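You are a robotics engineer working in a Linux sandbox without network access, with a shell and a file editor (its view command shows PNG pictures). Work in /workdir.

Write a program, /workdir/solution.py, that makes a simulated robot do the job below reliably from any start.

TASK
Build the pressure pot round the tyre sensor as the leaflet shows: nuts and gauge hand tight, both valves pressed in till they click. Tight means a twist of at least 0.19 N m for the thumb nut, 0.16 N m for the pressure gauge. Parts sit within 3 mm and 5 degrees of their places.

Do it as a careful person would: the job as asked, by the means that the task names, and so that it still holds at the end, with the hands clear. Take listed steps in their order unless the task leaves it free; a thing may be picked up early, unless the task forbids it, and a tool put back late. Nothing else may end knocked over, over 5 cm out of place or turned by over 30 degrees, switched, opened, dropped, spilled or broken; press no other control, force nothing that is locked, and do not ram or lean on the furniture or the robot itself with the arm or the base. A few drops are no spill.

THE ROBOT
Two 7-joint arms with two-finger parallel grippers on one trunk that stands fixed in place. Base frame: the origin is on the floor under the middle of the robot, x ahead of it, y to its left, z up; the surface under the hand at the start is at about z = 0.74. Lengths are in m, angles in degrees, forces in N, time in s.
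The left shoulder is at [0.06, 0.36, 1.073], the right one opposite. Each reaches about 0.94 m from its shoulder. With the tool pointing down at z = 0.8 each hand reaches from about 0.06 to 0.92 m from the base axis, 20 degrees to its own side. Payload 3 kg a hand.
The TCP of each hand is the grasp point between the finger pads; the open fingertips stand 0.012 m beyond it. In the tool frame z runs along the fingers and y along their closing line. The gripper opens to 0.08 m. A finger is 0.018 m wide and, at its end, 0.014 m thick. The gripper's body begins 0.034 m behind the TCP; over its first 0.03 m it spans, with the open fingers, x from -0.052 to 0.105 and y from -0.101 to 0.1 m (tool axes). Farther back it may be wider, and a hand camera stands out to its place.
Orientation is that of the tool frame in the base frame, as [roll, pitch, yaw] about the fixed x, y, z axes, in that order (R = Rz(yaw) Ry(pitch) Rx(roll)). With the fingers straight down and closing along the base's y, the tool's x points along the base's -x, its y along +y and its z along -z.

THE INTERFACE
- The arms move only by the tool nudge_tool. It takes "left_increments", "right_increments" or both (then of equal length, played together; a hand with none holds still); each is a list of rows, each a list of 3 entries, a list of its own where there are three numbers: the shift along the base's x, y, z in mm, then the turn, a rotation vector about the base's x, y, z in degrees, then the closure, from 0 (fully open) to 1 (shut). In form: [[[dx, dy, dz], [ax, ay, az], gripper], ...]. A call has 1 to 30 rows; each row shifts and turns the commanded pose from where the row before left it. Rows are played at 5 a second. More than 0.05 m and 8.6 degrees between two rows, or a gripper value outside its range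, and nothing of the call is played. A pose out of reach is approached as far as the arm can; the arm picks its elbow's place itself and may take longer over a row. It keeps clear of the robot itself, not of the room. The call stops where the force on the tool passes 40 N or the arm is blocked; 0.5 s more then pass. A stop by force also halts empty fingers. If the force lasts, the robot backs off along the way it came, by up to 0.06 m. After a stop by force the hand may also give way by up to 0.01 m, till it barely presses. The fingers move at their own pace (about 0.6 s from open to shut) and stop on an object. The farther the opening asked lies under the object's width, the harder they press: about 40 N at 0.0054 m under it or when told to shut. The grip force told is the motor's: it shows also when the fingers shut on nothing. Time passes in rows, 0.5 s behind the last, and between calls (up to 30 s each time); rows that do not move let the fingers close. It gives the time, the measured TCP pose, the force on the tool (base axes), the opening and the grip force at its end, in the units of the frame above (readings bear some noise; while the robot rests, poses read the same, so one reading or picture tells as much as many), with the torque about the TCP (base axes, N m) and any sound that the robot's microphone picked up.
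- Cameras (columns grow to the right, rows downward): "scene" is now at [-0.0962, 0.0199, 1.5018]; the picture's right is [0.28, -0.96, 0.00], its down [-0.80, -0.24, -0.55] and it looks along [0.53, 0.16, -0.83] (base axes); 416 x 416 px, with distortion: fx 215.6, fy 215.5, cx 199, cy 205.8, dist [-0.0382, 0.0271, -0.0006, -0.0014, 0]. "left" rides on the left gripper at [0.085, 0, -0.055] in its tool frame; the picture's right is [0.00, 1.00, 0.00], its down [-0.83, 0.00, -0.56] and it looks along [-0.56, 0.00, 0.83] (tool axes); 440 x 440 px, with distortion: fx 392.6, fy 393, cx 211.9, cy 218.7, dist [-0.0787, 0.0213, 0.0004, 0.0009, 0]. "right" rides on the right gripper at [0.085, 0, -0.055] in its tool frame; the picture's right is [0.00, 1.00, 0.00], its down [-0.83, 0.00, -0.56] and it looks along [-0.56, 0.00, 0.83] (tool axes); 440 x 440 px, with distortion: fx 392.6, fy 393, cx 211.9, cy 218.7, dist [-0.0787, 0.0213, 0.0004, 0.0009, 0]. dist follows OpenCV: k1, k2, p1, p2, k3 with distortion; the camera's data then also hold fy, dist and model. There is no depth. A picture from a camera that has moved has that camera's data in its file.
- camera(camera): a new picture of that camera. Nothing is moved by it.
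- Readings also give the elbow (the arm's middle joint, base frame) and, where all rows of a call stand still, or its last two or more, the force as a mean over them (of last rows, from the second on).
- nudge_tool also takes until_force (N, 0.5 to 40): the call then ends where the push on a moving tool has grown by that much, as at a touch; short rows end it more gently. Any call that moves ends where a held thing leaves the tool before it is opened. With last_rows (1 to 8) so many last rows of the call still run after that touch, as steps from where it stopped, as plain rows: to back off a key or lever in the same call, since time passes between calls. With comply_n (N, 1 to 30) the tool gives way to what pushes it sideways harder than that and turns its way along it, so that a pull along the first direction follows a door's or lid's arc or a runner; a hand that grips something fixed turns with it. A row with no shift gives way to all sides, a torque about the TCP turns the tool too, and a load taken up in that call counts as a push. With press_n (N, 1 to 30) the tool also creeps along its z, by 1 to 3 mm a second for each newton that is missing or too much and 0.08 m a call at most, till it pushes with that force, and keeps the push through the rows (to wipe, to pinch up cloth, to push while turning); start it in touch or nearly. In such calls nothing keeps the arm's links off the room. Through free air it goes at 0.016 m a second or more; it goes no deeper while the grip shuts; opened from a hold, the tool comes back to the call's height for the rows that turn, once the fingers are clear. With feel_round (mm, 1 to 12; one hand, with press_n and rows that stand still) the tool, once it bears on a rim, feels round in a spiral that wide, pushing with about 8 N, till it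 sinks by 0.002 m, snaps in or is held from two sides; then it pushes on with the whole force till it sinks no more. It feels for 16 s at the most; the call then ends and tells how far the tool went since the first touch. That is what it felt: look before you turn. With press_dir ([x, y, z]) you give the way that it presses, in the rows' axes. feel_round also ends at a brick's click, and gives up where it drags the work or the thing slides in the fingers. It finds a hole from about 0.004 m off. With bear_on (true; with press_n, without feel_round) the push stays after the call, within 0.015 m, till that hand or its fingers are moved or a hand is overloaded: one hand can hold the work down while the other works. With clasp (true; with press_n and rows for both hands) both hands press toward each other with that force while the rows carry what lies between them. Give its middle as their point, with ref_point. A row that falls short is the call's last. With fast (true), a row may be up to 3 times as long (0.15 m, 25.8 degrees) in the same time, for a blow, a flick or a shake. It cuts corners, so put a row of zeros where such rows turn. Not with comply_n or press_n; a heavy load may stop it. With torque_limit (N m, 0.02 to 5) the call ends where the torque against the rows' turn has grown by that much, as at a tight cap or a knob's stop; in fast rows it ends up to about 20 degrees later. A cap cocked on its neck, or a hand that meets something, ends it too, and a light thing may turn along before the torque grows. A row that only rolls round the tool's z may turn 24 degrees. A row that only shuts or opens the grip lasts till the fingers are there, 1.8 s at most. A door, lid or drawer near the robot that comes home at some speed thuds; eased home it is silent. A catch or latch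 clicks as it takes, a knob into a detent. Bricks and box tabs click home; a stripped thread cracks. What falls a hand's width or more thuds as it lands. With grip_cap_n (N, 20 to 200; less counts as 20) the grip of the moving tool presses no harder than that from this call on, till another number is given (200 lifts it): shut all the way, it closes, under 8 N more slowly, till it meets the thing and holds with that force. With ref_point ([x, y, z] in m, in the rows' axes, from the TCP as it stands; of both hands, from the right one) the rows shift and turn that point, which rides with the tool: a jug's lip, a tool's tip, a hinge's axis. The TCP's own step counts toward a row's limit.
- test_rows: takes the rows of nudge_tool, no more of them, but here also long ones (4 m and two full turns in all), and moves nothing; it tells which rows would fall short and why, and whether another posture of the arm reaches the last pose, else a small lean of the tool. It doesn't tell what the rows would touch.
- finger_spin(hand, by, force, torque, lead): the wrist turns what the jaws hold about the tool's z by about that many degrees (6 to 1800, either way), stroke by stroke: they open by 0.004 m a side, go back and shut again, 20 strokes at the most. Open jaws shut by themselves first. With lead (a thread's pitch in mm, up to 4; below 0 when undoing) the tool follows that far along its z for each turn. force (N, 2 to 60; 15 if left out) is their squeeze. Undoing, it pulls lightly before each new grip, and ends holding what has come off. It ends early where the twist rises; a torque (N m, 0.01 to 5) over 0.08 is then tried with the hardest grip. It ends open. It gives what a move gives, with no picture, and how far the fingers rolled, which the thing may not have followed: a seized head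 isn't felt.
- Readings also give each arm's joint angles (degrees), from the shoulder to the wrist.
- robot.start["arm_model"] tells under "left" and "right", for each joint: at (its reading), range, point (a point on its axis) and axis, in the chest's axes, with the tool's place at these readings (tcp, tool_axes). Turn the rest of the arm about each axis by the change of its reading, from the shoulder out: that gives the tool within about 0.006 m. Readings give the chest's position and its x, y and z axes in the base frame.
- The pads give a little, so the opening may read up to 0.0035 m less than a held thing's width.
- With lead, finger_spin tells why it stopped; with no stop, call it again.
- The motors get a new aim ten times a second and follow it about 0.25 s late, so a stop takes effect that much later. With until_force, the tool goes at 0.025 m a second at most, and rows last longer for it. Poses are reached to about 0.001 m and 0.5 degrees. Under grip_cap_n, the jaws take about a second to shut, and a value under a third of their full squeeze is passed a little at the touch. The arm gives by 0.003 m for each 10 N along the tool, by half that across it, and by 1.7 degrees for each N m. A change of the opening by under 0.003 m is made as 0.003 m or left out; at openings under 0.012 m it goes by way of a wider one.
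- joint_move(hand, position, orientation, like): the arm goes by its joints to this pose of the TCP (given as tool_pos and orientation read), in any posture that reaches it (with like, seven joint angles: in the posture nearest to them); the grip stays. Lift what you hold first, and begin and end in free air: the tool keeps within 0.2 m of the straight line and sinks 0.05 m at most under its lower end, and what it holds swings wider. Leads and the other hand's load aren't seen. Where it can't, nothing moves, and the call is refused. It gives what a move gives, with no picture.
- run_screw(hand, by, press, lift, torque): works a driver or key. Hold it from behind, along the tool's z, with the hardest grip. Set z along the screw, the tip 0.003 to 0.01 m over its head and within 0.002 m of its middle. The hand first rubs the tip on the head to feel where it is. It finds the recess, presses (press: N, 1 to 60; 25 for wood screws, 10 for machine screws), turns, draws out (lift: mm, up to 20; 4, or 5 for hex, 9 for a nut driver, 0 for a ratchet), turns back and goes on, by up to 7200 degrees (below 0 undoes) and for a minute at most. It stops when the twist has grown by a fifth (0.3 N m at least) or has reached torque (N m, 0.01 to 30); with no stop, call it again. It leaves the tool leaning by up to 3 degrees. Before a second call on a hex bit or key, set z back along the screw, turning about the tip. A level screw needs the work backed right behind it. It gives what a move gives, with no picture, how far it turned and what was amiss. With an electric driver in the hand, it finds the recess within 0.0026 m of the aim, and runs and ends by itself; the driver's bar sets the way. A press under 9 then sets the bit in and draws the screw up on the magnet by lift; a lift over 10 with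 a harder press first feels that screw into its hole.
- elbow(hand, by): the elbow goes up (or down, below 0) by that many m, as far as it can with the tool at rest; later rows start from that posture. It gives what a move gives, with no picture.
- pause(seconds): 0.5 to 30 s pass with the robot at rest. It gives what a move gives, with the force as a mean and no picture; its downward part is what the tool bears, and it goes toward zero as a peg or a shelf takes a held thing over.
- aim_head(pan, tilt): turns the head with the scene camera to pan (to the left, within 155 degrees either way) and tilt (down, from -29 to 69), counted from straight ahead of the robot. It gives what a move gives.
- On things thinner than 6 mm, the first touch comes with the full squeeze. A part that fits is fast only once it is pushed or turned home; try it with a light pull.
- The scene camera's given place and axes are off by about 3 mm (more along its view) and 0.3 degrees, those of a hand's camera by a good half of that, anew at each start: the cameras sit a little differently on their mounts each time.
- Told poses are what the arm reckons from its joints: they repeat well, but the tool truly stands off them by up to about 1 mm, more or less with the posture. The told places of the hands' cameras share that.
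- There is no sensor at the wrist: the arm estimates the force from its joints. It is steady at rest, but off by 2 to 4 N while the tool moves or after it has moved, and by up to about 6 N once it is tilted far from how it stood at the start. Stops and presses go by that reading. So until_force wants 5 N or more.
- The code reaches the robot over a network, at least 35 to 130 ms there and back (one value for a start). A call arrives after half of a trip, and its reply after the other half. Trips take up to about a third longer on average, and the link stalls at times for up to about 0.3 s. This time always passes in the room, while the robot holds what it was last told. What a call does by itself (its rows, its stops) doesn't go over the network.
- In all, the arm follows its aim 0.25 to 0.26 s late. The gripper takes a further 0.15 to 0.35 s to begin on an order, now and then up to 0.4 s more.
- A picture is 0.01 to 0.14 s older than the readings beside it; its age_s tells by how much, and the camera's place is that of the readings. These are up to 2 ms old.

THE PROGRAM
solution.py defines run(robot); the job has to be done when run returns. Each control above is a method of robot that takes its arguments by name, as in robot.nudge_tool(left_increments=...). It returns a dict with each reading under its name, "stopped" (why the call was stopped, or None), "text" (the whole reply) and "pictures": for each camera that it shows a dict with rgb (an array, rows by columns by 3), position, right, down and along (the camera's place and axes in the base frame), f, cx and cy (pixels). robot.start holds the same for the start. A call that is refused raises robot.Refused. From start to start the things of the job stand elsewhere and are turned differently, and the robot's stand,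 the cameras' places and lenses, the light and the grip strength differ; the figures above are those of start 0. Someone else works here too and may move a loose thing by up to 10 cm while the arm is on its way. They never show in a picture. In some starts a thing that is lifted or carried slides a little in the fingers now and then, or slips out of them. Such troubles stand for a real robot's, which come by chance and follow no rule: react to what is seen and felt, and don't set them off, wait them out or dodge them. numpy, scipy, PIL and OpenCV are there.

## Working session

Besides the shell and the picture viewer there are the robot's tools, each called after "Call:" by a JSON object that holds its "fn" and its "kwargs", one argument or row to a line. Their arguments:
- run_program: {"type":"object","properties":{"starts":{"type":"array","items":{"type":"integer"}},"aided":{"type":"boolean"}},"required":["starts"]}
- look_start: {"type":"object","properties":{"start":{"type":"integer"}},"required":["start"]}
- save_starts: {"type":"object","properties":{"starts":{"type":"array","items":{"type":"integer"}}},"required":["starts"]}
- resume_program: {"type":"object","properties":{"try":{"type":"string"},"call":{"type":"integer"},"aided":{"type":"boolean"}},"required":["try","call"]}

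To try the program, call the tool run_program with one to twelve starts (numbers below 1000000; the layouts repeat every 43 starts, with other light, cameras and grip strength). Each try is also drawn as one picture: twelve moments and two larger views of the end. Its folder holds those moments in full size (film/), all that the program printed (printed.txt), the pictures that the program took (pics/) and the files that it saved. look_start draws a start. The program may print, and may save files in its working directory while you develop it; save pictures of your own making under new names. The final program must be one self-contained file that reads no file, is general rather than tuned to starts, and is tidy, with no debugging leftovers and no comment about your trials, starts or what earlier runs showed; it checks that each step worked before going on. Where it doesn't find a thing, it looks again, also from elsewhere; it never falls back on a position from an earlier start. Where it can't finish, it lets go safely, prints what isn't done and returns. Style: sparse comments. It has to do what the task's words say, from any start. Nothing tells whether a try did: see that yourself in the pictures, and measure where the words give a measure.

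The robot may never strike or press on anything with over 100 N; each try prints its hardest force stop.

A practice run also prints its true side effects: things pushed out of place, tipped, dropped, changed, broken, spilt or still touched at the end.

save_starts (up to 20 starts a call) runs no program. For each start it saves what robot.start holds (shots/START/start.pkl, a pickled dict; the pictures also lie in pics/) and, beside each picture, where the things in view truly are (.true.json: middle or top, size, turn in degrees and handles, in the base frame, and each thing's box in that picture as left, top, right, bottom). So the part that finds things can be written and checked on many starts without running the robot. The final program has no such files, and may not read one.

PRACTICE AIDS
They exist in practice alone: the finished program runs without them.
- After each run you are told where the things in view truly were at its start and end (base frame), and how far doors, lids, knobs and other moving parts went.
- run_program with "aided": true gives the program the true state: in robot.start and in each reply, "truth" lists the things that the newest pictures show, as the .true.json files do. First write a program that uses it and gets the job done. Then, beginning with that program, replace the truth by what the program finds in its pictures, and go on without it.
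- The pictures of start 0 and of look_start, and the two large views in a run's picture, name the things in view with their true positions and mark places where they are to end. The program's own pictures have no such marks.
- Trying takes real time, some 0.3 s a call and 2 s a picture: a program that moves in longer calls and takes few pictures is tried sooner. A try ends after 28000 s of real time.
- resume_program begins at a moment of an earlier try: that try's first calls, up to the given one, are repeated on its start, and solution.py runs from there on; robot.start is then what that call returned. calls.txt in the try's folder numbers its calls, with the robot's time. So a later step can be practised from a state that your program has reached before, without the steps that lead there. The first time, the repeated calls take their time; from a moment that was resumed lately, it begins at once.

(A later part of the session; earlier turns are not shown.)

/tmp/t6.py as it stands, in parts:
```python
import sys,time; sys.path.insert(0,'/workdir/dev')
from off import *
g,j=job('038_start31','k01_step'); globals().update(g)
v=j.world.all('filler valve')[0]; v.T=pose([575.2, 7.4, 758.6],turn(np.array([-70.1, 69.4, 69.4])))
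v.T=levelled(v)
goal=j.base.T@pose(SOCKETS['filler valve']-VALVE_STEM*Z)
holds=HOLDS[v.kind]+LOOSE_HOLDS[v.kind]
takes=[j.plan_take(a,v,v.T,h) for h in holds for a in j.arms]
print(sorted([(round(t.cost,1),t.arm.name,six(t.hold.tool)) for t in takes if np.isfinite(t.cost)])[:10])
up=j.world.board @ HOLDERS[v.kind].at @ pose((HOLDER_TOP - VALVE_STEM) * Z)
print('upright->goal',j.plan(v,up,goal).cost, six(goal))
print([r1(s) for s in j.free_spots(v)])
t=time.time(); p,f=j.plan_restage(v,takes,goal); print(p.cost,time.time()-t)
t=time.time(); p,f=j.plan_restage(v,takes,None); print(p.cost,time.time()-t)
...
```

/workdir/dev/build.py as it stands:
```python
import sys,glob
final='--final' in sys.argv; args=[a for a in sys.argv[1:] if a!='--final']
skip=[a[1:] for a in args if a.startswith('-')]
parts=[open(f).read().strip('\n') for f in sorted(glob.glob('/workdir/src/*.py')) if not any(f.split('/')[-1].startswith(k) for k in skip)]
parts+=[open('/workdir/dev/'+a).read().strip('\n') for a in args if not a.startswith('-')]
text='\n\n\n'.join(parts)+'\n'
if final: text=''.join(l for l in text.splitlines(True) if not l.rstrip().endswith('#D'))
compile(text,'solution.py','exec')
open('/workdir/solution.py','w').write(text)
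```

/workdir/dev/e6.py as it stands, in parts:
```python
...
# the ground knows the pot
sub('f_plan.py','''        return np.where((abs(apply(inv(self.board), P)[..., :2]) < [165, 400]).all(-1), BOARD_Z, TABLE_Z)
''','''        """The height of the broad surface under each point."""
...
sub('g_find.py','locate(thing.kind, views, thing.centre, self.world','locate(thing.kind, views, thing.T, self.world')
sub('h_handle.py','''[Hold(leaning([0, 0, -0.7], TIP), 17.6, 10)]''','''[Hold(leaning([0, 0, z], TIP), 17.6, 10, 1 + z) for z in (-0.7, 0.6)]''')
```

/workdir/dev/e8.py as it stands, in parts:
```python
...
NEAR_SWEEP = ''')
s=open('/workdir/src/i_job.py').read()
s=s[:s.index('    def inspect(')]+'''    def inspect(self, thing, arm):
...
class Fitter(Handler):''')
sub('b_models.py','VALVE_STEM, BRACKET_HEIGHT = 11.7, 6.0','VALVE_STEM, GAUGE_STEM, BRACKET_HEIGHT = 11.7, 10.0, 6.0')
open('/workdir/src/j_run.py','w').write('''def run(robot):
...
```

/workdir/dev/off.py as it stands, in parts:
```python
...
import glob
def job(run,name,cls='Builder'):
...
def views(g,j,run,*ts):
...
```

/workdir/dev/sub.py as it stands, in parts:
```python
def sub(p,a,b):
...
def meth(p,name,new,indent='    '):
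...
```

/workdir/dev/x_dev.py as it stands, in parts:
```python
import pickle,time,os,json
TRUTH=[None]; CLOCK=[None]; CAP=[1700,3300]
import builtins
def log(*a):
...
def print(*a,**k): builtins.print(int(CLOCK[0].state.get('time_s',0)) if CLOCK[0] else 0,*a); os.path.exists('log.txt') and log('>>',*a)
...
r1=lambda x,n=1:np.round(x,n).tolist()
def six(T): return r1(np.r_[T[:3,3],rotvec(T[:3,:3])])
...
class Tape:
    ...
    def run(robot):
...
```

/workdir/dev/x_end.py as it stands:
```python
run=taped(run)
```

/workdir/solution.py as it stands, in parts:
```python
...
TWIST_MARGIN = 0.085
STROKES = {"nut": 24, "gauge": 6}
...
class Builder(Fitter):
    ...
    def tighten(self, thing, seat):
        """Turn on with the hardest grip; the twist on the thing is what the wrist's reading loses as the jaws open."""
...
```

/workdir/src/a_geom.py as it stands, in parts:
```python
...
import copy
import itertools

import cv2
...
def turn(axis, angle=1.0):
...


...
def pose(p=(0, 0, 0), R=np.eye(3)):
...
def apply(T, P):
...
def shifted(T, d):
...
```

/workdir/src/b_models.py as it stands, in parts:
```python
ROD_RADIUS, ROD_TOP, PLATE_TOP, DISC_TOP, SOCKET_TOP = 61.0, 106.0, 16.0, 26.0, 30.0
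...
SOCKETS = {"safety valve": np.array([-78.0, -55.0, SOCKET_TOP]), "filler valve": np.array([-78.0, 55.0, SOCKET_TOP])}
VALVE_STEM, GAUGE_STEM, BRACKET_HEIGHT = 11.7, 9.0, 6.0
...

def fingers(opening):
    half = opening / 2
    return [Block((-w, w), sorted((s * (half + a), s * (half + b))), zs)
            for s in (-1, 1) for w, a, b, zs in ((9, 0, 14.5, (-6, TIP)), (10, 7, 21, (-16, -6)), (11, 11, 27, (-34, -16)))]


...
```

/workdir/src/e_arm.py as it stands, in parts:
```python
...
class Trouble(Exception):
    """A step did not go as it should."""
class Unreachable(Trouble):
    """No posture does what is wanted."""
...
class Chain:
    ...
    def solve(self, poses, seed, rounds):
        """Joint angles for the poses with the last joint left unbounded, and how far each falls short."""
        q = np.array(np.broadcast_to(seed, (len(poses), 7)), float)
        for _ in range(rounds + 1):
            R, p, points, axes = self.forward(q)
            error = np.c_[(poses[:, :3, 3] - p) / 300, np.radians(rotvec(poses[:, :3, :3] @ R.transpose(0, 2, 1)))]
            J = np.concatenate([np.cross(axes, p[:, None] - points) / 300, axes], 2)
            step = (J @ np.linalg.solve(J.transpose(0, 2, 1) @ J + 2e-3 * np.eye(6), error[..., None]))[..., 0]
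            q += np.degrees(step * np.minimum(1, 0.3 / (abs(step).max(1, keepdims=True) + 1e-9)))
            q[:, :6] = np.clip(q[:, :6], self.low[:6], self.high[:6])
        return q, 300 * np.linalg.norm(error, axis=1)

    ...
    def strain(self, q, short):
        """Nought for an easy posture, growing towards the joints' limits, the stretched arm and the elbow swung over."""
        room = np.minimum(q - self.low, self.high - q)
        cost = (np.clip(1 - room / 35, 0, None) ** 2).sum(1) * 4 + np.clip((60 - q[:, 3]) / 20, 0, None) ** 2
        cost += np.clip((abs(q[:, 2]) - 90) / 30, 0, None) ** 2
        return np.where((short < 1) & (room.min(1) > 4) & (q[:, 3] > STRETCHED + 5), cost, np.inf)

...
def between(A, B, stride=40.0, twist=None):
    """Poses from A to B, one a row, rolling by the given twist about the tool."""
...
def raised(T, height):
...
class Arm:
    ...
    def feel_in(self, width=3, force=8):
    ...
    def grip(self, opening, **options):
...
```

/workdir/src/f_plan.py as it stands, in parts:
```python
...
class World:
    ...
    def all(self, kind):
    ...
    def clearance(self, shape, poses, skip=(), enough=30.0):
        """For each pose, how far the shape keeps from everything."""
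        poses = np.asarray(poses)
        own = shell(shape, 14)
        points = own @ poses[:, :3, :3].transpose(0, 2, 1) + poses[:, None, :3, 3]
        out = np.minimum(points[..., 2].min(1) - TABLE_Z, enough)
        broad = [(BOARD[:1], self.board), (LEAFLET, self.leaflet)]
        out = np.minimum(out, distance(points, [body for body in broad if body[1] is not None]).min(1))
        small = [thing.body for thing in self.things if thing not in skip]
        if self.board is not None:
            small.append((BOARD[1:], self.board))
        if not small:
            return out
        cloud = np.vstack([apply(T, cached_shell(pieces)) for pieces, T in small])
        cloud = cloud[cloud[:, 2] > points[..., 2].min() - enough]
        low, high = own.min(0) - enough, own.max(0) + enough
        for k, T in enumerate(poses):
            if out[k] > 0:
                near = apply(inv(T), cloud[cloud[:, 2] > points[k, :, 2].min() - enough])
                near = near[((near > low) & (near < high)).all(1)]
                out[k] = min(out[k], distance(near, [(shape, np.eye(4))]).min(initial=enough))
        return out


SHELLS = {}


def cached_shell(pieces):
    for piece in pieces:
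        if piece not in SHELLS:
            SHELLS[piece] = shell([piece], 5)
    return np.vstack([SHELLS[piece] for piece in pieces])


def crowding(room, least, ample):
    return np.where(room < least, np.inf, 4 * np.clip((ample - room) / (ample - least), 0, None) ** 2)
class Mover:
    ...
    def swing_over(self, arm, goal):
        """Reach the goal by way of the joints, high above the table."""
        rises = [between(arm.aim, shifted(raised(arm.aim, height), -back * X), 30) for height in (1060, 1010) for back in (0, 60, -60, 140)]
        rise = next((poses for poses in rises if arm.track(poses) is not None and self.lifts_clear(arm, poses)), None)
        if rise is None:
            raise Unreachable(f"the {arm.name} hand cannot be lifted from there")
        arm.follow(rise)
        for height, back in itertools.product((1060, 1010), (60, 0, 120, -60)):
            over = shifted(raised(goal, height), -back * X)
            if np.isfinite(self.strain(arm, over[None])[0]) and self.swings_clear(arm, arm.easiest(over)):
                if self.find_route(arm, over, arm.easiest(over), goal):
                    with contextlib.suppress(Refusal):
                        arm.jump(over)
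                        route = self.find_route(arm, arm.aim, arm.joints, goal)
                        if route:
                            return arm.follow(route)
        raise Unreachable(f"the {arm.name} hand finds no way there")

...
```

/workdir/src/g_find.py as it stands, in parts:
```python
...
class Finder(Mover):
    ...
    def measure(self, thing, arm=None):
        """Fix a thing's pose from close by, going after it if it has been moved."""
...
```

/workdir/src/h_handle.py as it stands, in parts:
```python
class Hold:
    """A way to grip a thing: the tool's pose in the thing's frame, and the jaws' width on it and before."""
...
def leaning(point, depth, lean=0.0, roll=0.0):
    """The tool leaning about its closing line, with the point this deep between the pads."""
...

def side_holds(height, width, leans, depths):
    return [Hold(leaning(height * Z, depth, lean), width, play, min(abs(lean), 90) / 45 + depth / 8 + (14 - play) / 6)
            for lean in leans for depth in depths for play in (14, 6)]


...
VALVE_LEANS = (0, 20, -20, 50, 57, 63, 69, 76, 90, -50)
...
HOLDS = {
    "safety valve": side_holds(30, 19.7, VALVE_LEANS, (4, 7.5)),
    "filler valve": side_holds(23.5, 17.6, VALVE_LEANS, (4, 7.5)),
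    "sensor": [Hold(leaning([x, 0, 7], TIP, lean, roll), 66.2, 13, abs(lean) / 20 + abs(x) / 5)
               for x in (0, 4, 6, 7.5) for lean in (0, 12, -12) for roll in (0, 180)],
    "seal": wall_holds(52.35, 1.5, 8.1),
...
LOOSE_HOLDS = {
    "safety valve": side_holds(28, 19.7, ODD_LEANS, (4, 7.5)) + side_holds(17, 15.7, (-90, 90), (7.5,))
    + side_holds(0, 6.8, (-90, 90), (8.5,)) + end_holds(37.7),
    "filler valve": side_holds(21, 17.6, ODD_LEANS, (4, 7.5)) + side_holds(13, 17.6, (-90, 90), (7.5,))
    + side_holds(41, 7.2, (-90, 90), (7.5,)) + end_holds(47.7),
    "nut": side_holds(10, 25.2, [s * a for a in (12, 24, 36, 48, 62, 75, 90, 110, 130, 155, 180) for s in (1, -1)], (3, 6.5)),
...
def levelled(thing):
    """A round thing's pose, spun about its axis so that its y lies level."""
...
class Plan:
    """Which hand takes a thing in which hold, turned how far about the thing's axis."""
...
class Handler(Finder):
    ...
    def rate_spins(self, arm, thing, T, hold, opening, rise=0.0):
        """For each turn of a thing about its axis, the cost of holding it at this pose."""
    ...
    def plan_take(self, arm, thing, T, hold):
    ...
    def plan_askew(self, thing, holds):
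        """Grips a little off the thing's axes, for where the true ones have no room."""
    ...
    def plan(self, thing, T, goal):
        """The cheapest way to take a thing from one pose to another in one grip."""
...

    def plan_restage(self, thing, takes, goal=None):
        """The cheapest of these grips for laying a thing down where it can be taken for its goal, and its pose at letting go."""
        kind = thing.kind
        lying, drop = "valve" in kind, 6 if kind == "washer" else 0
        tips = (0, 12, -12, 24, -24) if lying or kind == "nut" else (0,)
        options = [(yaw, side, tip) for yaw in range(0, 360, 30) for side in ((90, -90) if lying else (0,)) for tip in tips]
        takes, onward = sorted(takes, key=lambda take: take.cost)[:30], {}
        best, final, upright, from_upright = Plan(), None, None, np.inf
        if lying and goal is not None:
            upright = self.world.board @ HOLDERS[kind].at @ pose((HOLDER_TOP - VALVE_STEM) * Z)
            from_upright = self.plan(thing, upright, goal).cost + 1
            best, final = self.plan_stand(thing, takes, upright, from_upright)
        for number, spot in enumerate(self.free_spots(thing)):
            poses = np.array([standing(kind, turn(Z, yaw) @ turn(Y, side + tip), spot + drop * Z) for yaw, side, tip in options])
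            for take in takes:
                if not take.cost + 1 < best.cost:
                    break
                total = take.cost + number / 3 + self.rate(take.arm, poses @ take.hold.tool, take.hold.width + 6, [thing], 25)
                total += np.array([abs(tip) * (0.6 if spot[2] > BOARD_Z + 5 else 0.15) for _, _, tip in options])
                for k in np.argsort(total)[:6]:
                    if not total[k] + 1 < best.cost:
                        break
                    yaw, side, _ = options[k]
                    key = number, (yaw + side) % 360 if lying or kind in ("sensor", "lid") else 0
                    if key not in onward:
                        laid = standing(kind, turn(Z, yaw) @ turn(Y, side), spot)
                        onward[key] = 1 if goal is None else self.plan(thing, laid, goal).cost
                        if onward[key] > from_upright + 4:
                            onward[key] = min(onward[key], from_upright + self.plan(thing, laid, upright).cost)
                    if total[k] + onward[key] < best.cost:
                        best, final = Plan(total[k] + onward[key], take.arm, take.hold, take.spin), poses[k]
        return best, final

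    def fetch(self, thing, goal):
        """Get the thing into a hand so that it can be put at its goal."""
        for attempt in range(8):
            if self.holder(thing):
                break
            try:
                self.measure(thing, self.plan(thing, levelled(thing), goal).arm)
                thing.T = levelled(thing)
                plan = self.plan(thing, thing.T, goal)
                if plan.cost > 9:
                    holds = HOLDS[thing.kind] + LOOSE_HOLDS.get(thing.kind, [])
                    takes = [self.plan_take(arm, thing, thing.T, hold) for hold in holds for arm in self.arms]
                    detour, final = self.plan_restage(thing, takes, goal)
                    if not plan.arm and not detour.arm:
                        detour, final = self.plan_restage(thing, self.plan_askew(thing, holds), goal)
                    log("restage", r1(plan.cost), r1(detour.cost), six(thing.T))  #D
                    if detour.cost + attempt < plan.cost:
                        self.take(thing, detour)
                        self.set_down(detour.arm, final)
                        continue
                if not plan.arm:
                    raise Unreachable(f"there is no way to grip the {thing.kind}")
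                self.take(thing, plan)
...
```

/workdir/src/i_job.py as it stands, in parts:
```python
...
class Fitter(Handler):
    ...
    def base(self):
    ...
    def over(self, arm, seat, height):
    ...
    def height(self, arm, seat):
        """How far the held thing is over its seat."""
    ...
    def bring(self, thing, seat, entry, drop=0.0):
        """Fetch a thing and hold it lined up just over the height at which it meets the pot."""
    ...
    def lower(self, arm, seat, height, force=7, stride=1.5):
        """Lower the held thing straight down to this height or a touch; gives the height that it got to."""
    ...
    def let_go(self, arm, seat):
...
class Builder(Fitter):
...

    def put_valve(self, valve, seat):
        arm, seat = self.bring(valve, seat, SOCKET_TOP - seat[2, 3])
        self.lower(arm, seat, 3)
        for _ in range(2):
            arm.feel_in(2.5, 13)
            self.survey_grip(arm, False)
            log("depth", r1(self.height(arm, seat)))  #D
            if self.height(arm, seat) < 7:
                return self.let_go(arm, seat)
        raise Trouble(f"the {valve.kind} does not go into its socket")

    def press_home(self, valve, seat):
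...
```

```bash
cd /workdir/dev; cat > /tmp/e1.py <<'EOF'
from sub import *
sub('h_handle.py','''def side_holds(height, width, leans, depths):
    return [Hold(leaning(height * Z, depth, lean), width, play, min(abs(lean), 90) / 45 + depth / 8 + (14 - play) / 6)''',
'''def side_holds(height, width, leans, depths, cost=0.0):
    return [Hold(leaning(height * Z, depth, lean), width, play, cost + min(abs(lean), 90) / 45 + depth / 8 + (14 - play) / 6)''')
sub('h_handle.py','''    "safety valve": side_holds(30, 19.7, VALVE_LEANS, (4, 7.5)),
    "filler valve": side_holds(23.5, 17.6, VALVE_LEANS, (4, 7.5)),''',
'''    "safety valve": side_holds(30, 19.7, VALVE_LEANS, (4, 7.5)) + side_holds(35, 19.7, (57, 63, 69, 76), (7.5,), 0.3),
    "filler valve": side_holds(23.5, 17.6, VALVE_LEANS, (4, 7.5)) + side_holds(27, 17.6, (57, 63, 69), (8.5,), 0.5)
    + side_holds(40.5, 7.2, (63, 69, 76), (7.5,), 3),''')
sub('e_arm.py','''"""Nought for an easy posture, growing towards the joints' limits, the stretched arm and the elbow swung over."""''',
'''"""Nought for an easy posture, growing towards the joints' limits, a stretched arm or wrist and the elbow swung over."""''')
sub('e_arm.py','''        cost += np.clip((abs(q[:, 2]) - 90) / 30, 0, None) ** 2
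''','''        cost += np.clip((abs(q[:, 2]) - 90) / 30, 0, None) ** 2 + np.clip((22 - q[:, 5]) / 10, 0, 2.2) ** 2
''')
sub('f_plan.py','''        rises = [between(arm.aim, shifted(raised(arm.aim, height), -back * X), 30) for height in (1060, 1010) for back in (0, 60, -60, 140)]
''','''        rises = [between(arm.aim, shifted(raised(arm.aim, height), -back * X), 30, twist)
                 for twist in (0, -80, 80) for height in (1060, 1010) for back in (0, 60, -60, 140)]
''')
meth('i_job.py','put_valve','''    def put_valve(self, valve, seat):
        arm, seat = self.bring(valve, seat, SOCKET_TOP - seat[2, 3])
        width = 2.5 if self.lower(arm, seat, 3) > 9.5 else 1.5
        for _ in range(2):
            arm.feel_in(width, 13)
            log("depth", r1(self.height(arm, seat)))  #D
            if self.height(arm, seat) < 8:
                return self.let_go(arm, seat)
            width += 1
        raise Trouble(f"the {valve.kind} does not go into its socket")
''')
EOF
PYTHONPATH=. python3 /tmp/e1.py; cd ..; OFFLINE=1 python3 /tmp/t6.py | cut -c1-200 | head -9; grep -n "def meth" -A12 dev/sub.py
```

```text
0 REPLAY OFF right [462.0, -201.5, -253.8, -0.0, -0.0, 90.0]
0 REPLAY OFF left [-209.2, -172.0, 28.7, -0.0, 0.1, -0.0]
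0 [(np.float64(2.9), 'left', [-8.0, 0.0, 23.8, -69.3, 69.3, -69.3]), (np.float64(2.9), 'left', [-8.0, 0.0, 23.8, 69.3, 69.3, 69.3]), (np.float64(2.9), 'left', [7.5, 0.0, 13.0, -0.0, -90.0, -0.0]), (np
0 upright->goal 1.7459657667959747 [479.1, 135.2, 768.7, -0.2, -0.3, -93.2]
0 [[589.2, 63.6, 751.0], [389.5, -86.8, 751.0], [388.7, 288.2, 751.0]]
0 13.054564156282268 86.95201182365417
0 3.8913298640507663 0.08956217765808105
0 base [419.8, 60.3, 750.8, -0.2, -0.3, -93.2]
0 seal [447.9, 418.3, 758.7, 0.0, 0.0, 0.0]
4:def meth(p,name,new,indent='    '):
5-    "replace a def (up to the next def/class of the same or lower indent) by new text"
6-    import re
7-    p='/workdir/src/'+p; L=open(p).read().split('\n')
8-    i=[k for k,l in enumerate(L) if l.startswith(indent+'def '+name+'(')]; assert len(i)==1,(name,i); i=i[0]; k=i+1
9-    while k<len(L) and (not L[k].strip() or L[k].startswith(indent+' ')): k+=1
10-    while not L[k-1].strip(): k-=1
11-    L[i:k]=new.strip('\n').split('\n') if new.strip() else []
12-    open(p,'w').write('\n'.join(L))
```

```bash
cd /workdir; cat > /tmp/t9.py <<'EOF'
import sys,time,cProfile,pstats; sys.path.insert(0,'/workdir/dev')
from off import *
g,j=job('038_start31','k01_step'); globals().update(g)
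v=j.world.all('filler valve')[0]; v.T=pose([575.2, 7.4, 758.6],turn(np.array([-70.1, 69.4, 69.4])))
v.T=levelled(v)
goal=j.base.T@pose(SOCKETS['filler valve']-VALVE_STEM*Z)
holds=HOLDS[v.kind]+LOOSE_HOLDS[v.kind]
def f():
    takes=[j.plan_take(a,v,v.T,h) for h in holds for a in j.arms]
    p,f=j.plan_restage(v,takes,goal); print(p.cost,six(p.hold.tool),six(f))
    p=j.plan(v,f,goal); print(p.cost,p.hold and six(p.hold.tool))
cProfile.run('f()','/tmp/prof'); pstats.Stats('/tmp/prof').sort_stats('cumtime').print_stats(22)
EOF
OFFLINE=1 python3 /tmp/t9.py | cut -c1-150 | grep -v '^$'; grep -n "def shell" -A14 src/a_geom.py; grep -n "def distance" -A14 src/a_geom.py
```

```text
0 REPLAY OFF right [462.0, -201.5, -253.8, -0.0, -0.0, 90.0]
0 REPLAY OFF left [-209.2, -172.0, 28.7, -0.0, 0.1, -0.0]
0 13.054564156282268 [-8.0, 0.0, 23.8, -69.3, 69.3, -69.3] [365.1, 288.2, 759.8, 0.0, 90.0, 0.0]
0 9.496567625564833 [6.7, 0.0, 43.9, -0.0, -117.0, -0.0]
Fri Dec 25 08:06:44 2026    /tmp/prof
         91116524 function calls in 119.541 seconds
   Ordered by: cumulative time
   List reduced from 226 to 22 due to restriction <22>
   ncalls  tottime  percall  cumtime  percall filename:lineno(function)
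        1    0.000    0.000  119.541  119.541 {built-in method builtins.exec}
        1    0.000    0.000  119.541  119.541 <string>:1(<module>)
        1    0.000    0.000  119.541  119.541 /tmp/t9.py:8(f)
     8194    0.665    0.000  118.206    0.014 src:1096(rate)
        1    0.008    0.008  115.630  115.630 src:1486(plan_restage)
     8140    0.540    0.000  110.022    0.014 src:1427(rate_spins)
       68    0.036    0.001  108.381    1.594 src:1448(plan)
     7159    0.032    0.000   77.940    0.011 src:1432(plan_take)
    19646   10.805    0.001   60.666    0.003 src:1036(clearance)
     3708    0.049    0.000   50.993    0.014 src:1092(strain)
     3708    0.174    0.000   44.164    0.012 src:816(postures)
     3708    3.402    0.001   41.184    0.011 src:804(solve)
    83728    1.989    0.000   24.474    0.000 src:218(distance)
   122364    8.053    0.000   18.336    0.000 src:794(forward)
    19693    0.169    0.000   16.182    0.001 src:226(shell)
   427014   12.247    0.000   12.594    0.000 src:178(distance)
   118659    2.735    0.000   11.054    0.000 src:25(rotvec)
   110159    1.905    0.000    9.612    0.000 src:184(shell)
  1098700    9.368    0.000    9.550    0.000 src:43(apply)
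  1062501    6.575    0.000    6.575    0.000 {method 'reduce' of 'numpy.ufunc' objects}
     3708    0.094    0.000    6.556    0.002 src:1085(limb_room)
126:    def shell(self, step):
127-        rings = [(self.r, z) for z in np.linspace(self.z0, self.z1, int((self.z1 - self.z0) / step) + 2)]
128-        rings += [(r, z) for r in np.arange(self.bore, self.r, step) for z in (self.z0, self.z1)]
129-        P = []
130-        for r, z in rings:
131-            a = np.linspace(0, 2 * np.pi, max(8, int(2 * np.pi * r / step)), endpoint=False)
132-            P.append(np.c_[r * np.cos(a), r * np.sin(a), np.full(len(a), z)])
133-        return np.vstack(P)
134-
135-
136-class Block:
137-    """A box whose upright edges may be rounded."""
138-
139-    mouths = ()
140-
--
184:    def shell(self, step):
185-        axes = [np.linspace(a, b, max(2, int(np.ceil((b - a) / step)) + 1)) for a, b in zip(self.lo, self.hi)]
186-        P = np.stack(np.meshgrid(*axes, indexing="ij"), -1).reshape(-1, 3)
187-        return P[((P == self.lo) | (P == self.hi)).any(1)]
188-
189-
190-class Wire:
191-    """Edges to be seen, with no body."""
192-
193-    glass = True
194-
195-    def __init__(self, points):
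196-        self.points, self.at = np.array(points, float), np.eye(4)
197-
198-    def lines(self, eye, step):
--
226:def shell(shape, step):
227-    return np.vstack([apply(piece.at, piece.shell(step)) for piece in shape])
228-
229-
230-def placed(shape, T):
231-    """The shape as it lies in a frame where its pose is T."""
232-    pieces = [copy.copy(piece) for piece in shape]
233-    for piece in pieces:
234-        piece.at = T @ piece.at
235-    return pieces
120:    def distance(self, P):
121-        rho = np.hypot(P[..., 0], P[..., 1])
122-        dr = np.maximum(rho - self.r, self.bore - rho) if self.bore else rho - self.r
123-        dz = np.maximum(P[..., 2] - self.z1, self.z0 - P[..., 2])
124-        return np.hypot(np.maximum(dr, 0), np.maximum(dz, 0)) + np.minimum(np.maximum(dr, dz), 0)
125-
126-    def shell(self, step):
127-        rings = [(self.r, z) for z in np.linspace(self.z0, self.z1, int((self.z1 - self.z0) / step) + 2)]
128-        rings += [(r, z) for r in np.arange(self.bore, self.r, step) for z in (self.z0, self.z1)]
129-        P = []
130-        for r, z in rings:
131-            a = np.linspace(0, 2 * np.pi, max(8, int(2 * np.pi * r / step)), endpoint=False)
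132-            P.append(np.c_[r * np.cos(a), r * np.sin(a), np.full(len(a), z)])
133-        return np.vstack(P)
134-
--
178:    def distance(self, P):
179-        q = abs(P - (self.lo + self.hi) / 2) - (self.hi - self.lo) / 2
180-        a, b = q[..., 0] + self.corner, q[..., 1] + self.corner
181-        dr = np.hypot(np.maximum(a, 0), np.maximum(b, 0)) + np.minimum(np.maximum(a, b), 0) - self.corner
182-        return np.hypot(np.maximum(dr, 0), np.maximum(q[..., 2], 0)) + np.minimum(np.maximum(dr, q[..., 2]), 0)
183-
184-    def shell(self, step):
185-        axes = [np.linspace(a, b, max(2, int(np.ceil((b - a) / step)) + 1)) for a, b in zip(self.lo, self.hi)]
186-        P = np.stack(np.meshgrid(*axes, indexing="ij"), -1).reshape(-1, 3)
187-        return P[((P == self.lo) | (P == self.hi)).any(1)]
188-
189-
190-class Wire:
191-    """Edges to be seen, with no body."""
192-
--
218:def distance(P, bodies):
219-    out = np.full(np.shape(P)[:-1], 1e4)
220-    for shape, T in bodies:
221-        for piece in shape:
222-            out = np.minimum(out, piece.distance(apply(inv(T @ piece.at), P)))
223-    return out
224-
225-
226-def shell(shape, step):
227-    return np.vstack([apply(piece.at, piece.shell(step)) for piece in shape])
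228-
229-
230-def placed(shape, T):
231-    """The shape as it lies in a frame where its pose is T."""
232-    pieces = [copy.copy(piece) for piece in shape]
```

```bash
cd /workdir/dev; head -12 ../src/a_geom.py; grep -n "\.plan(\|cached_shell\|SHELLS" ../src/*.py | cut -c1-160; cat > /tmp/e2.py <<'EOF'
from sub import *
sub('a_geom.py','import itertools\n','import functools\nimport itertools\n')
sub('a_geom.py','''def shell(shape, step):
    return np.vstack([apply(piece.at, piece.shell(step)) for piece in shape])
''','''@functools.lru_cache(1024)
def piece_shell(piece, step):
    return apply(piece.at, piece.shell(step))


def shell(shape, step):
    return np.vstack([piece_shell(piece, step) for piece in shape])
''')
sub('b_models.py','def fingers(opening):','@functools.lru_cache(64)\ndef fingers(opening):')
sub('f_plan.py','''SHELLS = {}


def cached_shell(pieces):
    for piece in pieces:
        if piece not in SHELLS:
            SHELLS[piece] = shell([piece], 5)
    return np.vstack([SHELLS[piece] for piece in pieces])


''','')
sub('f_plan.py','cached_shell(pieces)','shell(pieces, 5)')
sub('e_arm.py','''            J = np.concatenate([np.cross(axes''','''            if abs(error).max() < 2e-5:
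                break
            J = np.concatenate([np.cross(axes''')
meth('h_handle.py','plan','''    def endings(self, thing, goal):
        """The hands and holds with which a thing can be put at a pose, cheapest first."""
        plans = [Plan(self.rate_spins(arm, thing, goal, hold, hold.width + 6, 25).min(), arm, hold)
                 for hold in HOLDS[thing.kind] for arm in self.arms]
        return sorted((plan for plan in plans if np.isfinite(plan.cost)), key=lambda plan: plan.cost + plan.hold.cost)

    def plan(self, thing, T, endings):
        """The cheapest way to take a thing from a pose to one of these endings in one grip."""
        best = Plan()
        for end in endings:
            rest = end.cost + bool(thing.views and thing.views[0].arm is not end.arm) - end.arm.side * T[1, 3] / 400 + 1.5
            if rest + end.hold.cost < best.cost:
                plan = self.plan_take(end.arm, thing, T, end.hold)
                plan.cost += rest
                best = min(best, plan, key=lambda plan: plan.cost)
        return best
''')
sub('h_handle.py','def plan_restage(self, thing, takes, goal=None):','def plan_restage(self, thing, takes, endings=None):')
sub('h_handle.py','''        best, final, upright, from_upright = Plan(), None, None, np.inf
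        if lying and goal is not None:''','''        best, final, stands, from_upright = Plan(), None, [], np.inf
        if lying and endings:''')
sub('h_handle.py','''            from_upright = self.plan(thing, upright, goal).cost + 1
''','''            stands, from_upright = self.endings(thing, upright), self.plan(thing, upright, endings).cost + 1
''')
sub('h_handle.py','onward[key] = 1 if goal is None else self.plan(thing, laid, goal).cost','onward[key] = 1 if endings is None else self.plan(thing, laid, endings).cost')
sub('h_handle.py','self.plan(thing, laid, upright).cost','self.plan(thing, laid, stands).cost')
sub('h_handle.py','''                self.measure(thing, self.plan(thing, levelled(thing), goal).arm)
                thing.T = levelled(thing)
                plan = self.plan(thing, thing.T, goal)
''','''                endings = self.endings(thing, goal)
                if not endings:
                    raise Unreachable(f"there is no room for a hand at the place of the {thing.kind}")
                self.measure(thing, self.plan(thing, levelled(thing), endings).arm)
                thing.T = levelled(thing)
                plan = self.plan(thing, thing.T, endings)
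''')
sub('h_handle.py','self.plan_restage(thing, takes, goal)','self.plan_restage(thing, takes, endings)')
sub('h_handle.py','self.plan_askew(thing, holds), goal)','self.plan_askew(thing, holds), endings)')
EOF
PYTHONPATH=. python3 /tmp/e2.py; cd ..; grep -n "\.at = \|\.at=" src/*.py | cut -c1-140; sed -i 's/^def f():/def f():\n    goal=j.endings(v,globals()["goal"])/' /tmp/t9.py; OFFLINE=1 python3 /tmp/t9.py | cut -c1-150 | grep -v '^$' | head -18
```

```text
import contextlib
import copy
import itertools

import cv2
import numpy as np
from scipy import ndimage
from scipy.spatial.transform import Rotation

# Lengths are in mm, angles in degrees, poses are 4 x 4 matrices in the base frame.
X, Y, Z = np.eye(3)
TABLE_Z, BOARD_Z = 740.0, 751.0
../src/f_plan.py:59:        cloud = np.vstack([apply(T, cached_shell(pieces)) for pieces, T in small])
../src/f_plan.py:70:SHELLS = {}
../src/f_plan.py:73:def cached_shell(pieces):
../src/f_plan.py:75:        if piece not in SHELLS:
../src/f_plan.py:76:            SHELLS[piece] = shell([piece], 5)
../src/f_plan.py:77:    return np.vstack([SHELLS[piece] for piece in pieces])
../src/h_handle.py:157:            from_upright = self.plan(thing, upright, goal).cost + 1
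../src/h_handle.py:173:                        onward[key] = 1 if goal is None else self.plan(thing, laid, goal).cost
../src/h_handle.py:175:                            onward[key] = min(onward[key], from_upright + self.plan(thing, laid, upright).cost)
../src/h_handle.py:186:                self.measure(thing, self.plan(thing, levelled(thing), goal).arm)
../src/h_handle.py:188:                plan = self.plan(thing, thing.T, goal)
src/a_geom.py:85:        self.at = np.eye(4) if at is None else at
src/a_geom.py:144:        self.at = np.eye(4) if at is None else at
src/a_geom.py:197:        self.points, self.at = np.array(points, float), np.eye(4)
src/a_geom.py:240:        piece.at = T @ piece.at
src/e_arm.py:25:        self.at = np.array(model["at"], float)
0 REPLAY OFF right [462.0, -201.5, -253.8, -0.0, -0.0, 90.0]
0 REPLAY OFF left [-209.2, -172.0, 28.7, -0.0, 0.1, -0.0]
0 13.054607413863023 [-8.0, 0.0, 23.8, -69.3, 69.3, -69.3] [365.1, 288.2, 759.8, 0.0, 90.0, 0.0]
0 9.496610883145587 [6.7, 0.0, 43.9, -0.0, -117.0, -0.0]
Fri Dec 25 08:07:48 2026    /tmp/prof
         16495023 function calls in 31.125 seconds
   Ordered by: cumulative time
   List reduced from 229 to 22 due to restriction <22>
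   ncalls  tottime  percall  cumtime  percall filename:lineno(function)
        1    0.000    0.000   31.125   31.125 {built-in method builtins.exec}
        1    0.000    0.000   31.125   31.125 <string>:1(<module>)
        1    0.000    0.000   31.125   31.125 /tmp/t9.py:8(f)
     3832    0.241    0.000   30.501    0.008 src:1095(rate)
        1    0.007    0.007   26.031   26.031 src:1488(plan_restage)
     3778    0.242    0.000   23.308    0.006 src:1426(rate_spins)
     7351    4.366    0.001   18.603    0.003 src:1045(clearance)
     3552    0.011    0.000   12.786    0.004 src:1431(plan_take)
       68    0.012    0.000   11.985    0.176 src:1453(plan)
```

```bash
cd /workdir/dev; sed -i 's/CAP=\[1700,3300\]/CAP=[2200,4200]/' x_dev.py; cat > x_epi.py <<'EOF'
def epilogue(j):
    global TWIST_MARGIN
    STROKES['nut']=6; TWIST_MARGIN=-0.18
    for t in j.fitted:
        if t.kind=='nut': j.tighten(t,t.seat)
EOF
python3 build.py x_dev.py x_epi.py x_end.py; python3 -c "
import ast;ast.parse(open('/workdir/solution.py').read())"
```

```text
(no output)
```

Call:
{"fn": "run_program", "kwargs": {
  "starts": [31,18,37,38],
  "aided": true
}}

```text
start 31: the program ran to its end; ended at 1806 s after 785 calls; force stops 0; side effects: none; picture: runs/039_start31/film.png
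truly, at the start (base frame, m): pot base middle [0.42, 0.07, 0.804], turned 177.0 degrees; sealed tyre sensor middle [0.476, 0.263, 0.764], turned 110.0 degrees; rubber seal middle [0.6, 0.42, 0.761], turned -90.0 degrees; pot tube middle [0.621, 0.198, 0.778], turned 2.0 degrees; rubber seal middle [0.45, 0.42, 0.761], turned -90.0 degrees; pot lid middle [0.603, -0.1, 0.773], turned -90.0 degrees; thumb nut middle [0.374, -0.186, 0.758], turned 38.0 degrees; thumb nut middle [0.475, -0.296, 0.758], turned 24.0 degrees; thumb nut middle [0.336, -0.262, 0.752], turned -90.0 degrees; pressure gauge middle [0.61, -0.24, 0.776], turned -90.0 degrees; filler valve middle [0.575, 0.031, 0.76], turned 179.0 degrees; safety valve middle [0.526, -0.261, 0.76], turned -41.0 degrees; beige parts board middle [0.515, 0.09, 0.753], turned -90.0 degrees; pressure pot leaflet middle [0.811, 0.084, 0.873], turned -93.0 degrees
truly, at the end (base frame, m): pot base middle [0.42, 0.069, 0.804], turned 177.0 degrees; sealed tyre sensor middle [0.419, 0.048, 0.79], turned 176.0 degrees; rubber seal middle [0.418, 0.06, 0.829], turned -99.0 degrees; pot tube middle [0.419, 0.06, 0.799], turned -80.0 degrees; rubber seal middle [0.419, 0.06, 0.769], turned -148.0 degrees; pot lid middle [0.414, 0.064, 0.846], turned 57.0 degrees; thick washer middle [0.474, 0.087, 0.841], turned -69.0 degrees; thick washer middle [0.368, 0.094, 0.841], turned 89.0 degrees; thumb nut middle [0.474, 0.087, 0.85], turned -101.0 degrees; thumb nut middle [0.416, -0.001, 0.85], turned 65.0 degrees; thumb nut middle [0.369, 0.093, 0.85], turned 10.0 degrees; pressure gauge middle [0.42, 0.06, 0.87], turned 134.0 degrees; safety valve middle [0.369, 0.141, 0.788], turned 69.0 degrees
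274 filler valve: the filler valve slipped out of the fingers
400 sensor: the sensor slipped out of the fingers
721 washer: the washer slipped out of the fingers
752 washer: the base is not where it was
1056 nut: the nut slipped out of the fingers
1322 nut: the left hand did not get there: None
1328 nut: the left hand finds no way there
1575 nut: tightened with 0.52 N m
1601 nut: tightened with 0.42 N m
1622 nut: tightened with 0.33 N m
1762 gauge: tightened with 0.28 N m
1779 nut: tightened with 0.27 N m
1801 Stopped: the nut has not come tight.
1805 The pot is built.

start 18: the program ran to its end; ended at 1810 s after 782 calls; force stops 1, the hardest at 40 N; side effects: none; picture: runs/039_start18/film.png
truly, at the start (base frame, m): pot base middle [0.655, 0.054, 0.804], turned -89.0 degrees; sealed tyre sensor middle [0.494, 0.038, 0.763], turned -29.0 degrees; rubber seal middle [0.746, 0.385, 0.761], turned -89.0 degrees; pot tube middle [0.541, 0.227, 0.778], turned -148.0 degrees; rubber seal middle [0.596, 0.384, 0.761], turned -89.0 degrees; pot lid middle [0.754, -0.135, 0.773], turned -89.0 degrees; thick washer middle [0.631, -0.096, 0.76], turned -89.0 degrees; thick washer middle [0.631, -0.151, 0.76], turned -89.0 degrees; thick washer middle [0.632, -0.206, 0.76], turned -89.0 degrees; thumb nut middle [0.792, 0.117, 0.758], turned -156.0 degrees; thumb nut middle [0.778, -0.005, 0.758], turned -174.0 degrees; thumb nut middle [0.631, -0.356, 0.75], turned 11.0 degrees; pressure gauge middle [0.763, -0.275, 0.776], turned -89.0 degrees; filler valve middle [0.508, -0.292, 0.76], turned 95.0 degrees; safety valve middle [0.48, -0.034, 0.759], turned 155.0 degrees; beige parts board middle [0.664, 0.054, 0.753], turned -89.0 degrees
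truly, at the end (base frame, m): pot base middle [0.655, 0.054, 0.804], turned -89.0 degrees; sealed tyre sensor middle [0.678, 0.053, 0.79], turned -89.0 degrees; rubber seal middle [0.662, 0.054, 0.829], turned -132.0 degrees; pot tube middle [0.664, 0.054, 0.799], turned -4.0 degrees; rubber seal middle [0.664, 0.054, 0.769], turned -127.0 degrees; pot lid middle [0.661, 0.047, 0.846], turned 151.0 degrees; thick washer middle [0.635, 0.0, 0.841], turned -110.0 degrees; thick washer middle [0.633, 0.106, 0.841], turned -95.0 degrees; thumb nut middle [0.634, 0.106, 0.85], turned -10.0 degrees; thumb nut middle [0.726, 0.054, 0.85], turned -115.0 degrees; thumb nut middle [0.635, 0.001, 0.85], turned -140.0 degrees; pressure gauge middle [0.665, 0.054, 0.87], turned 50.0 degrees; filler valve middle [0.586, 0.108, 0.793], turned 173.0 degrees; safety valve middle [0.587, -0.002, 0.788], turned 83.0 degrees
1555 nut: tightened with 0.47 N m
1578 nut: tightened with 0.47 N m
1596 nut: tightened with 0.40 N m
1741 gauge: tightened with 1.03 N m
1761 nut: tightened with 0.35 N m
1789 nut: tightened with 0.31 N m
1806 nut: tightened with 0.31 N m
1810 The pot is built.

start 37: the program ran to its end; ended at 724 s after 315 calls; force stops 0; side effects: none; picture: runs/039_start37/film.png
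truly, at the start (base frame, m): pot base middle [0.509, 0.151, 0.804], turned -90.0 degrees; sealed tyre sensor middle [0.353, 0.304, 0.764], turned 120.0 degrees; rubber seal middle [0.604, 0.48, 0.761], turned -90.0 degrees; pot tube middle [0.599, 0.335, 0.778], turned -90.0 degrees; rubber seal middle [0.454, 0.481, 0.761], turned -90.0 degrees; pot lid middle [0.606, -0.04, 0.773], turned -90.0 degrees; thumb nut middle [0.338, -0.214, 0.752], turned 95.0 degrees; pressure gauge middle [0.546, -0.223, 0.771], turned -12.0 degrees; filler valve middle [0.49, -0.213, 0.76], turned 61.0 degrees; safety valve middle [0.409, -0.156, 0.76], turned 12.0 degrees; pressure pot leaflet middle [0.831, 0.16, 0.873], turned -86.0 degrees; beige parts board middle [0.519, 0.15, 0.753], turned -90.0 degrees
truly, at the end (base frame, m): pot base middle [0.509, 0.15, 0.804], turned -90.0 degrees; sealed tyre sensor middle [0.353, 0.304, 0.764], turned 120.0 degrees; rubber seal middle [0.604, 0.48, 0.761], turned -90.0 degrees; pot tube middle [0.599, 0.335, 0.778], turned -90.0 degrees; rubber seal middle [0.454, 0.481, 0.761], turned -90.0 degrees; pot lid middle [0.606, -0.04, 0.773], turned -90.0 degrees; thumb nut middle [0.338, -0.214, 0.752], turned 95.0 degrees; thumb nut middle [0.363, 0.186, 0.758], turned -149.0 degrees; thumb nut middle [0.427, -0.221, 0.758], turned 61.0 degrees; pressure gauge middle [0.546, -0.223, 0.771], turned -12.0 degrees; filler valve middle [0.441, 0.206, 0.793], turned 46.0 degrees
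125 safety valve: the safety valve does not stand in its socket
284 safety valve: the safety valve slipped out of the fingers
442 filler valve: the filler valve slipped out of the fingers
529 filler valve: the filler valve slipped out of the fingers
714 sensor: the right hand did not get there: None
715 sensor: the right hand did not get there: None
715 sensor: the right hand did not get there: None
716 sensor: the right hand did not get there: None
717 sensor: the right hand did not get there: None
718 sensor: the right hand did not get there: None
718 Stopped: the sensor could not be fitted.
723 Not done: sensor, seal, tube, seal, lid, washer, washer, washer, nut, nut, nut, nut (tightening), nut (tightening), nut (tightening), gauge, gauge (tightening).

start 38: the program ran to its end; ended at 1739 s after 725 calls; force stops 0; side effects: none; picture: runs/039_start38/film.png
truly, at the start (base frame, m): pot base middle [0.706, 0.04, 0.804], turned -90.0 degrees; sealed tyre sensor middle [0.551, 0.207, 0.765], turned -108.0 degrees; rubber seal middle [0.8, 0.37, 0.761], turned -90.0 degrees; pot tube middle [0.795, 0.225, 0.778], turned -90.0 degrees; rubber seal middle [0.65, 0.37, 0.761], turned -90.0 degrees; pot lid middle [0.803, -0.15, 0.773], turned -90.0 degrees; thick washer middle [0.68, -0.11, 0.76], turned -90.0 degrees; thick washer middle [0.68, -0.165, 0.76], turned -90.0 degrees; thick washer middle [0.68, -0.22, 0.76], turned -90.0 degrees; thumb nut middle [0.872, 0.105, 0.758], turned 21.0 degrees; thumb nut middle [0.553, -0.131, 0.758], turned 114.0 degrees; thumb nut middle [0.664, -0.357, 0.758], turned -123.0 degrees; pressure gauge middle [0.81, -0.29, 0.776], turned -90.0 degrees; filler valve middle [0.603, -0.081,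 0.76], turned -37.0 degrees; safety valve middle [0.56, -0.184, 0.76], turned 130.0 degrees; beige parts board middle [0.715, 0.04, 0.753], turned -90.0 degrees
truly, at the end (base frame, m): pot base middle [0.706, 0.04, 0.804], turned -90.0 degrees; sealed tyre sensor middle [0.728, 0.04, 0.79], turned -90.0 degrees; pot tube middle [0.717, 0.04, 0.799], turned -94.0 degrees; rubber seal middle [0.716, 0.04, 0.769], turned 95.0 degrees; pot lid middle [0.724, 0.04, 0.846], turned -90.0 degrees; thumb nut middle [0.685, 0.093, 0.85], turned 173.0 degrees; thumb nut middle [0.685, -0.013, 0.85], turned -40.0 degrees; pressure gauge middle [0.716, 0.04, 0.87], turned -28.0 degrees; safety valve middle [0.637, -0.015, 0.788], turned -68.0 degrees
93 safety valve: the safety valve slipped out of the fingers
1480 nut: tightened with 0.31 N m
1501 nut: tightened with 0.32 N m
1523 nut: tightened with 0.44 N m
1673 gauge: tightened with 0.32 N m
1696 nut: tightened with 0.32 N m
1714 nut: tightened with 0.33 N m
1734 nut: tightened with 0.34 N m
1738 The pot is built.
```

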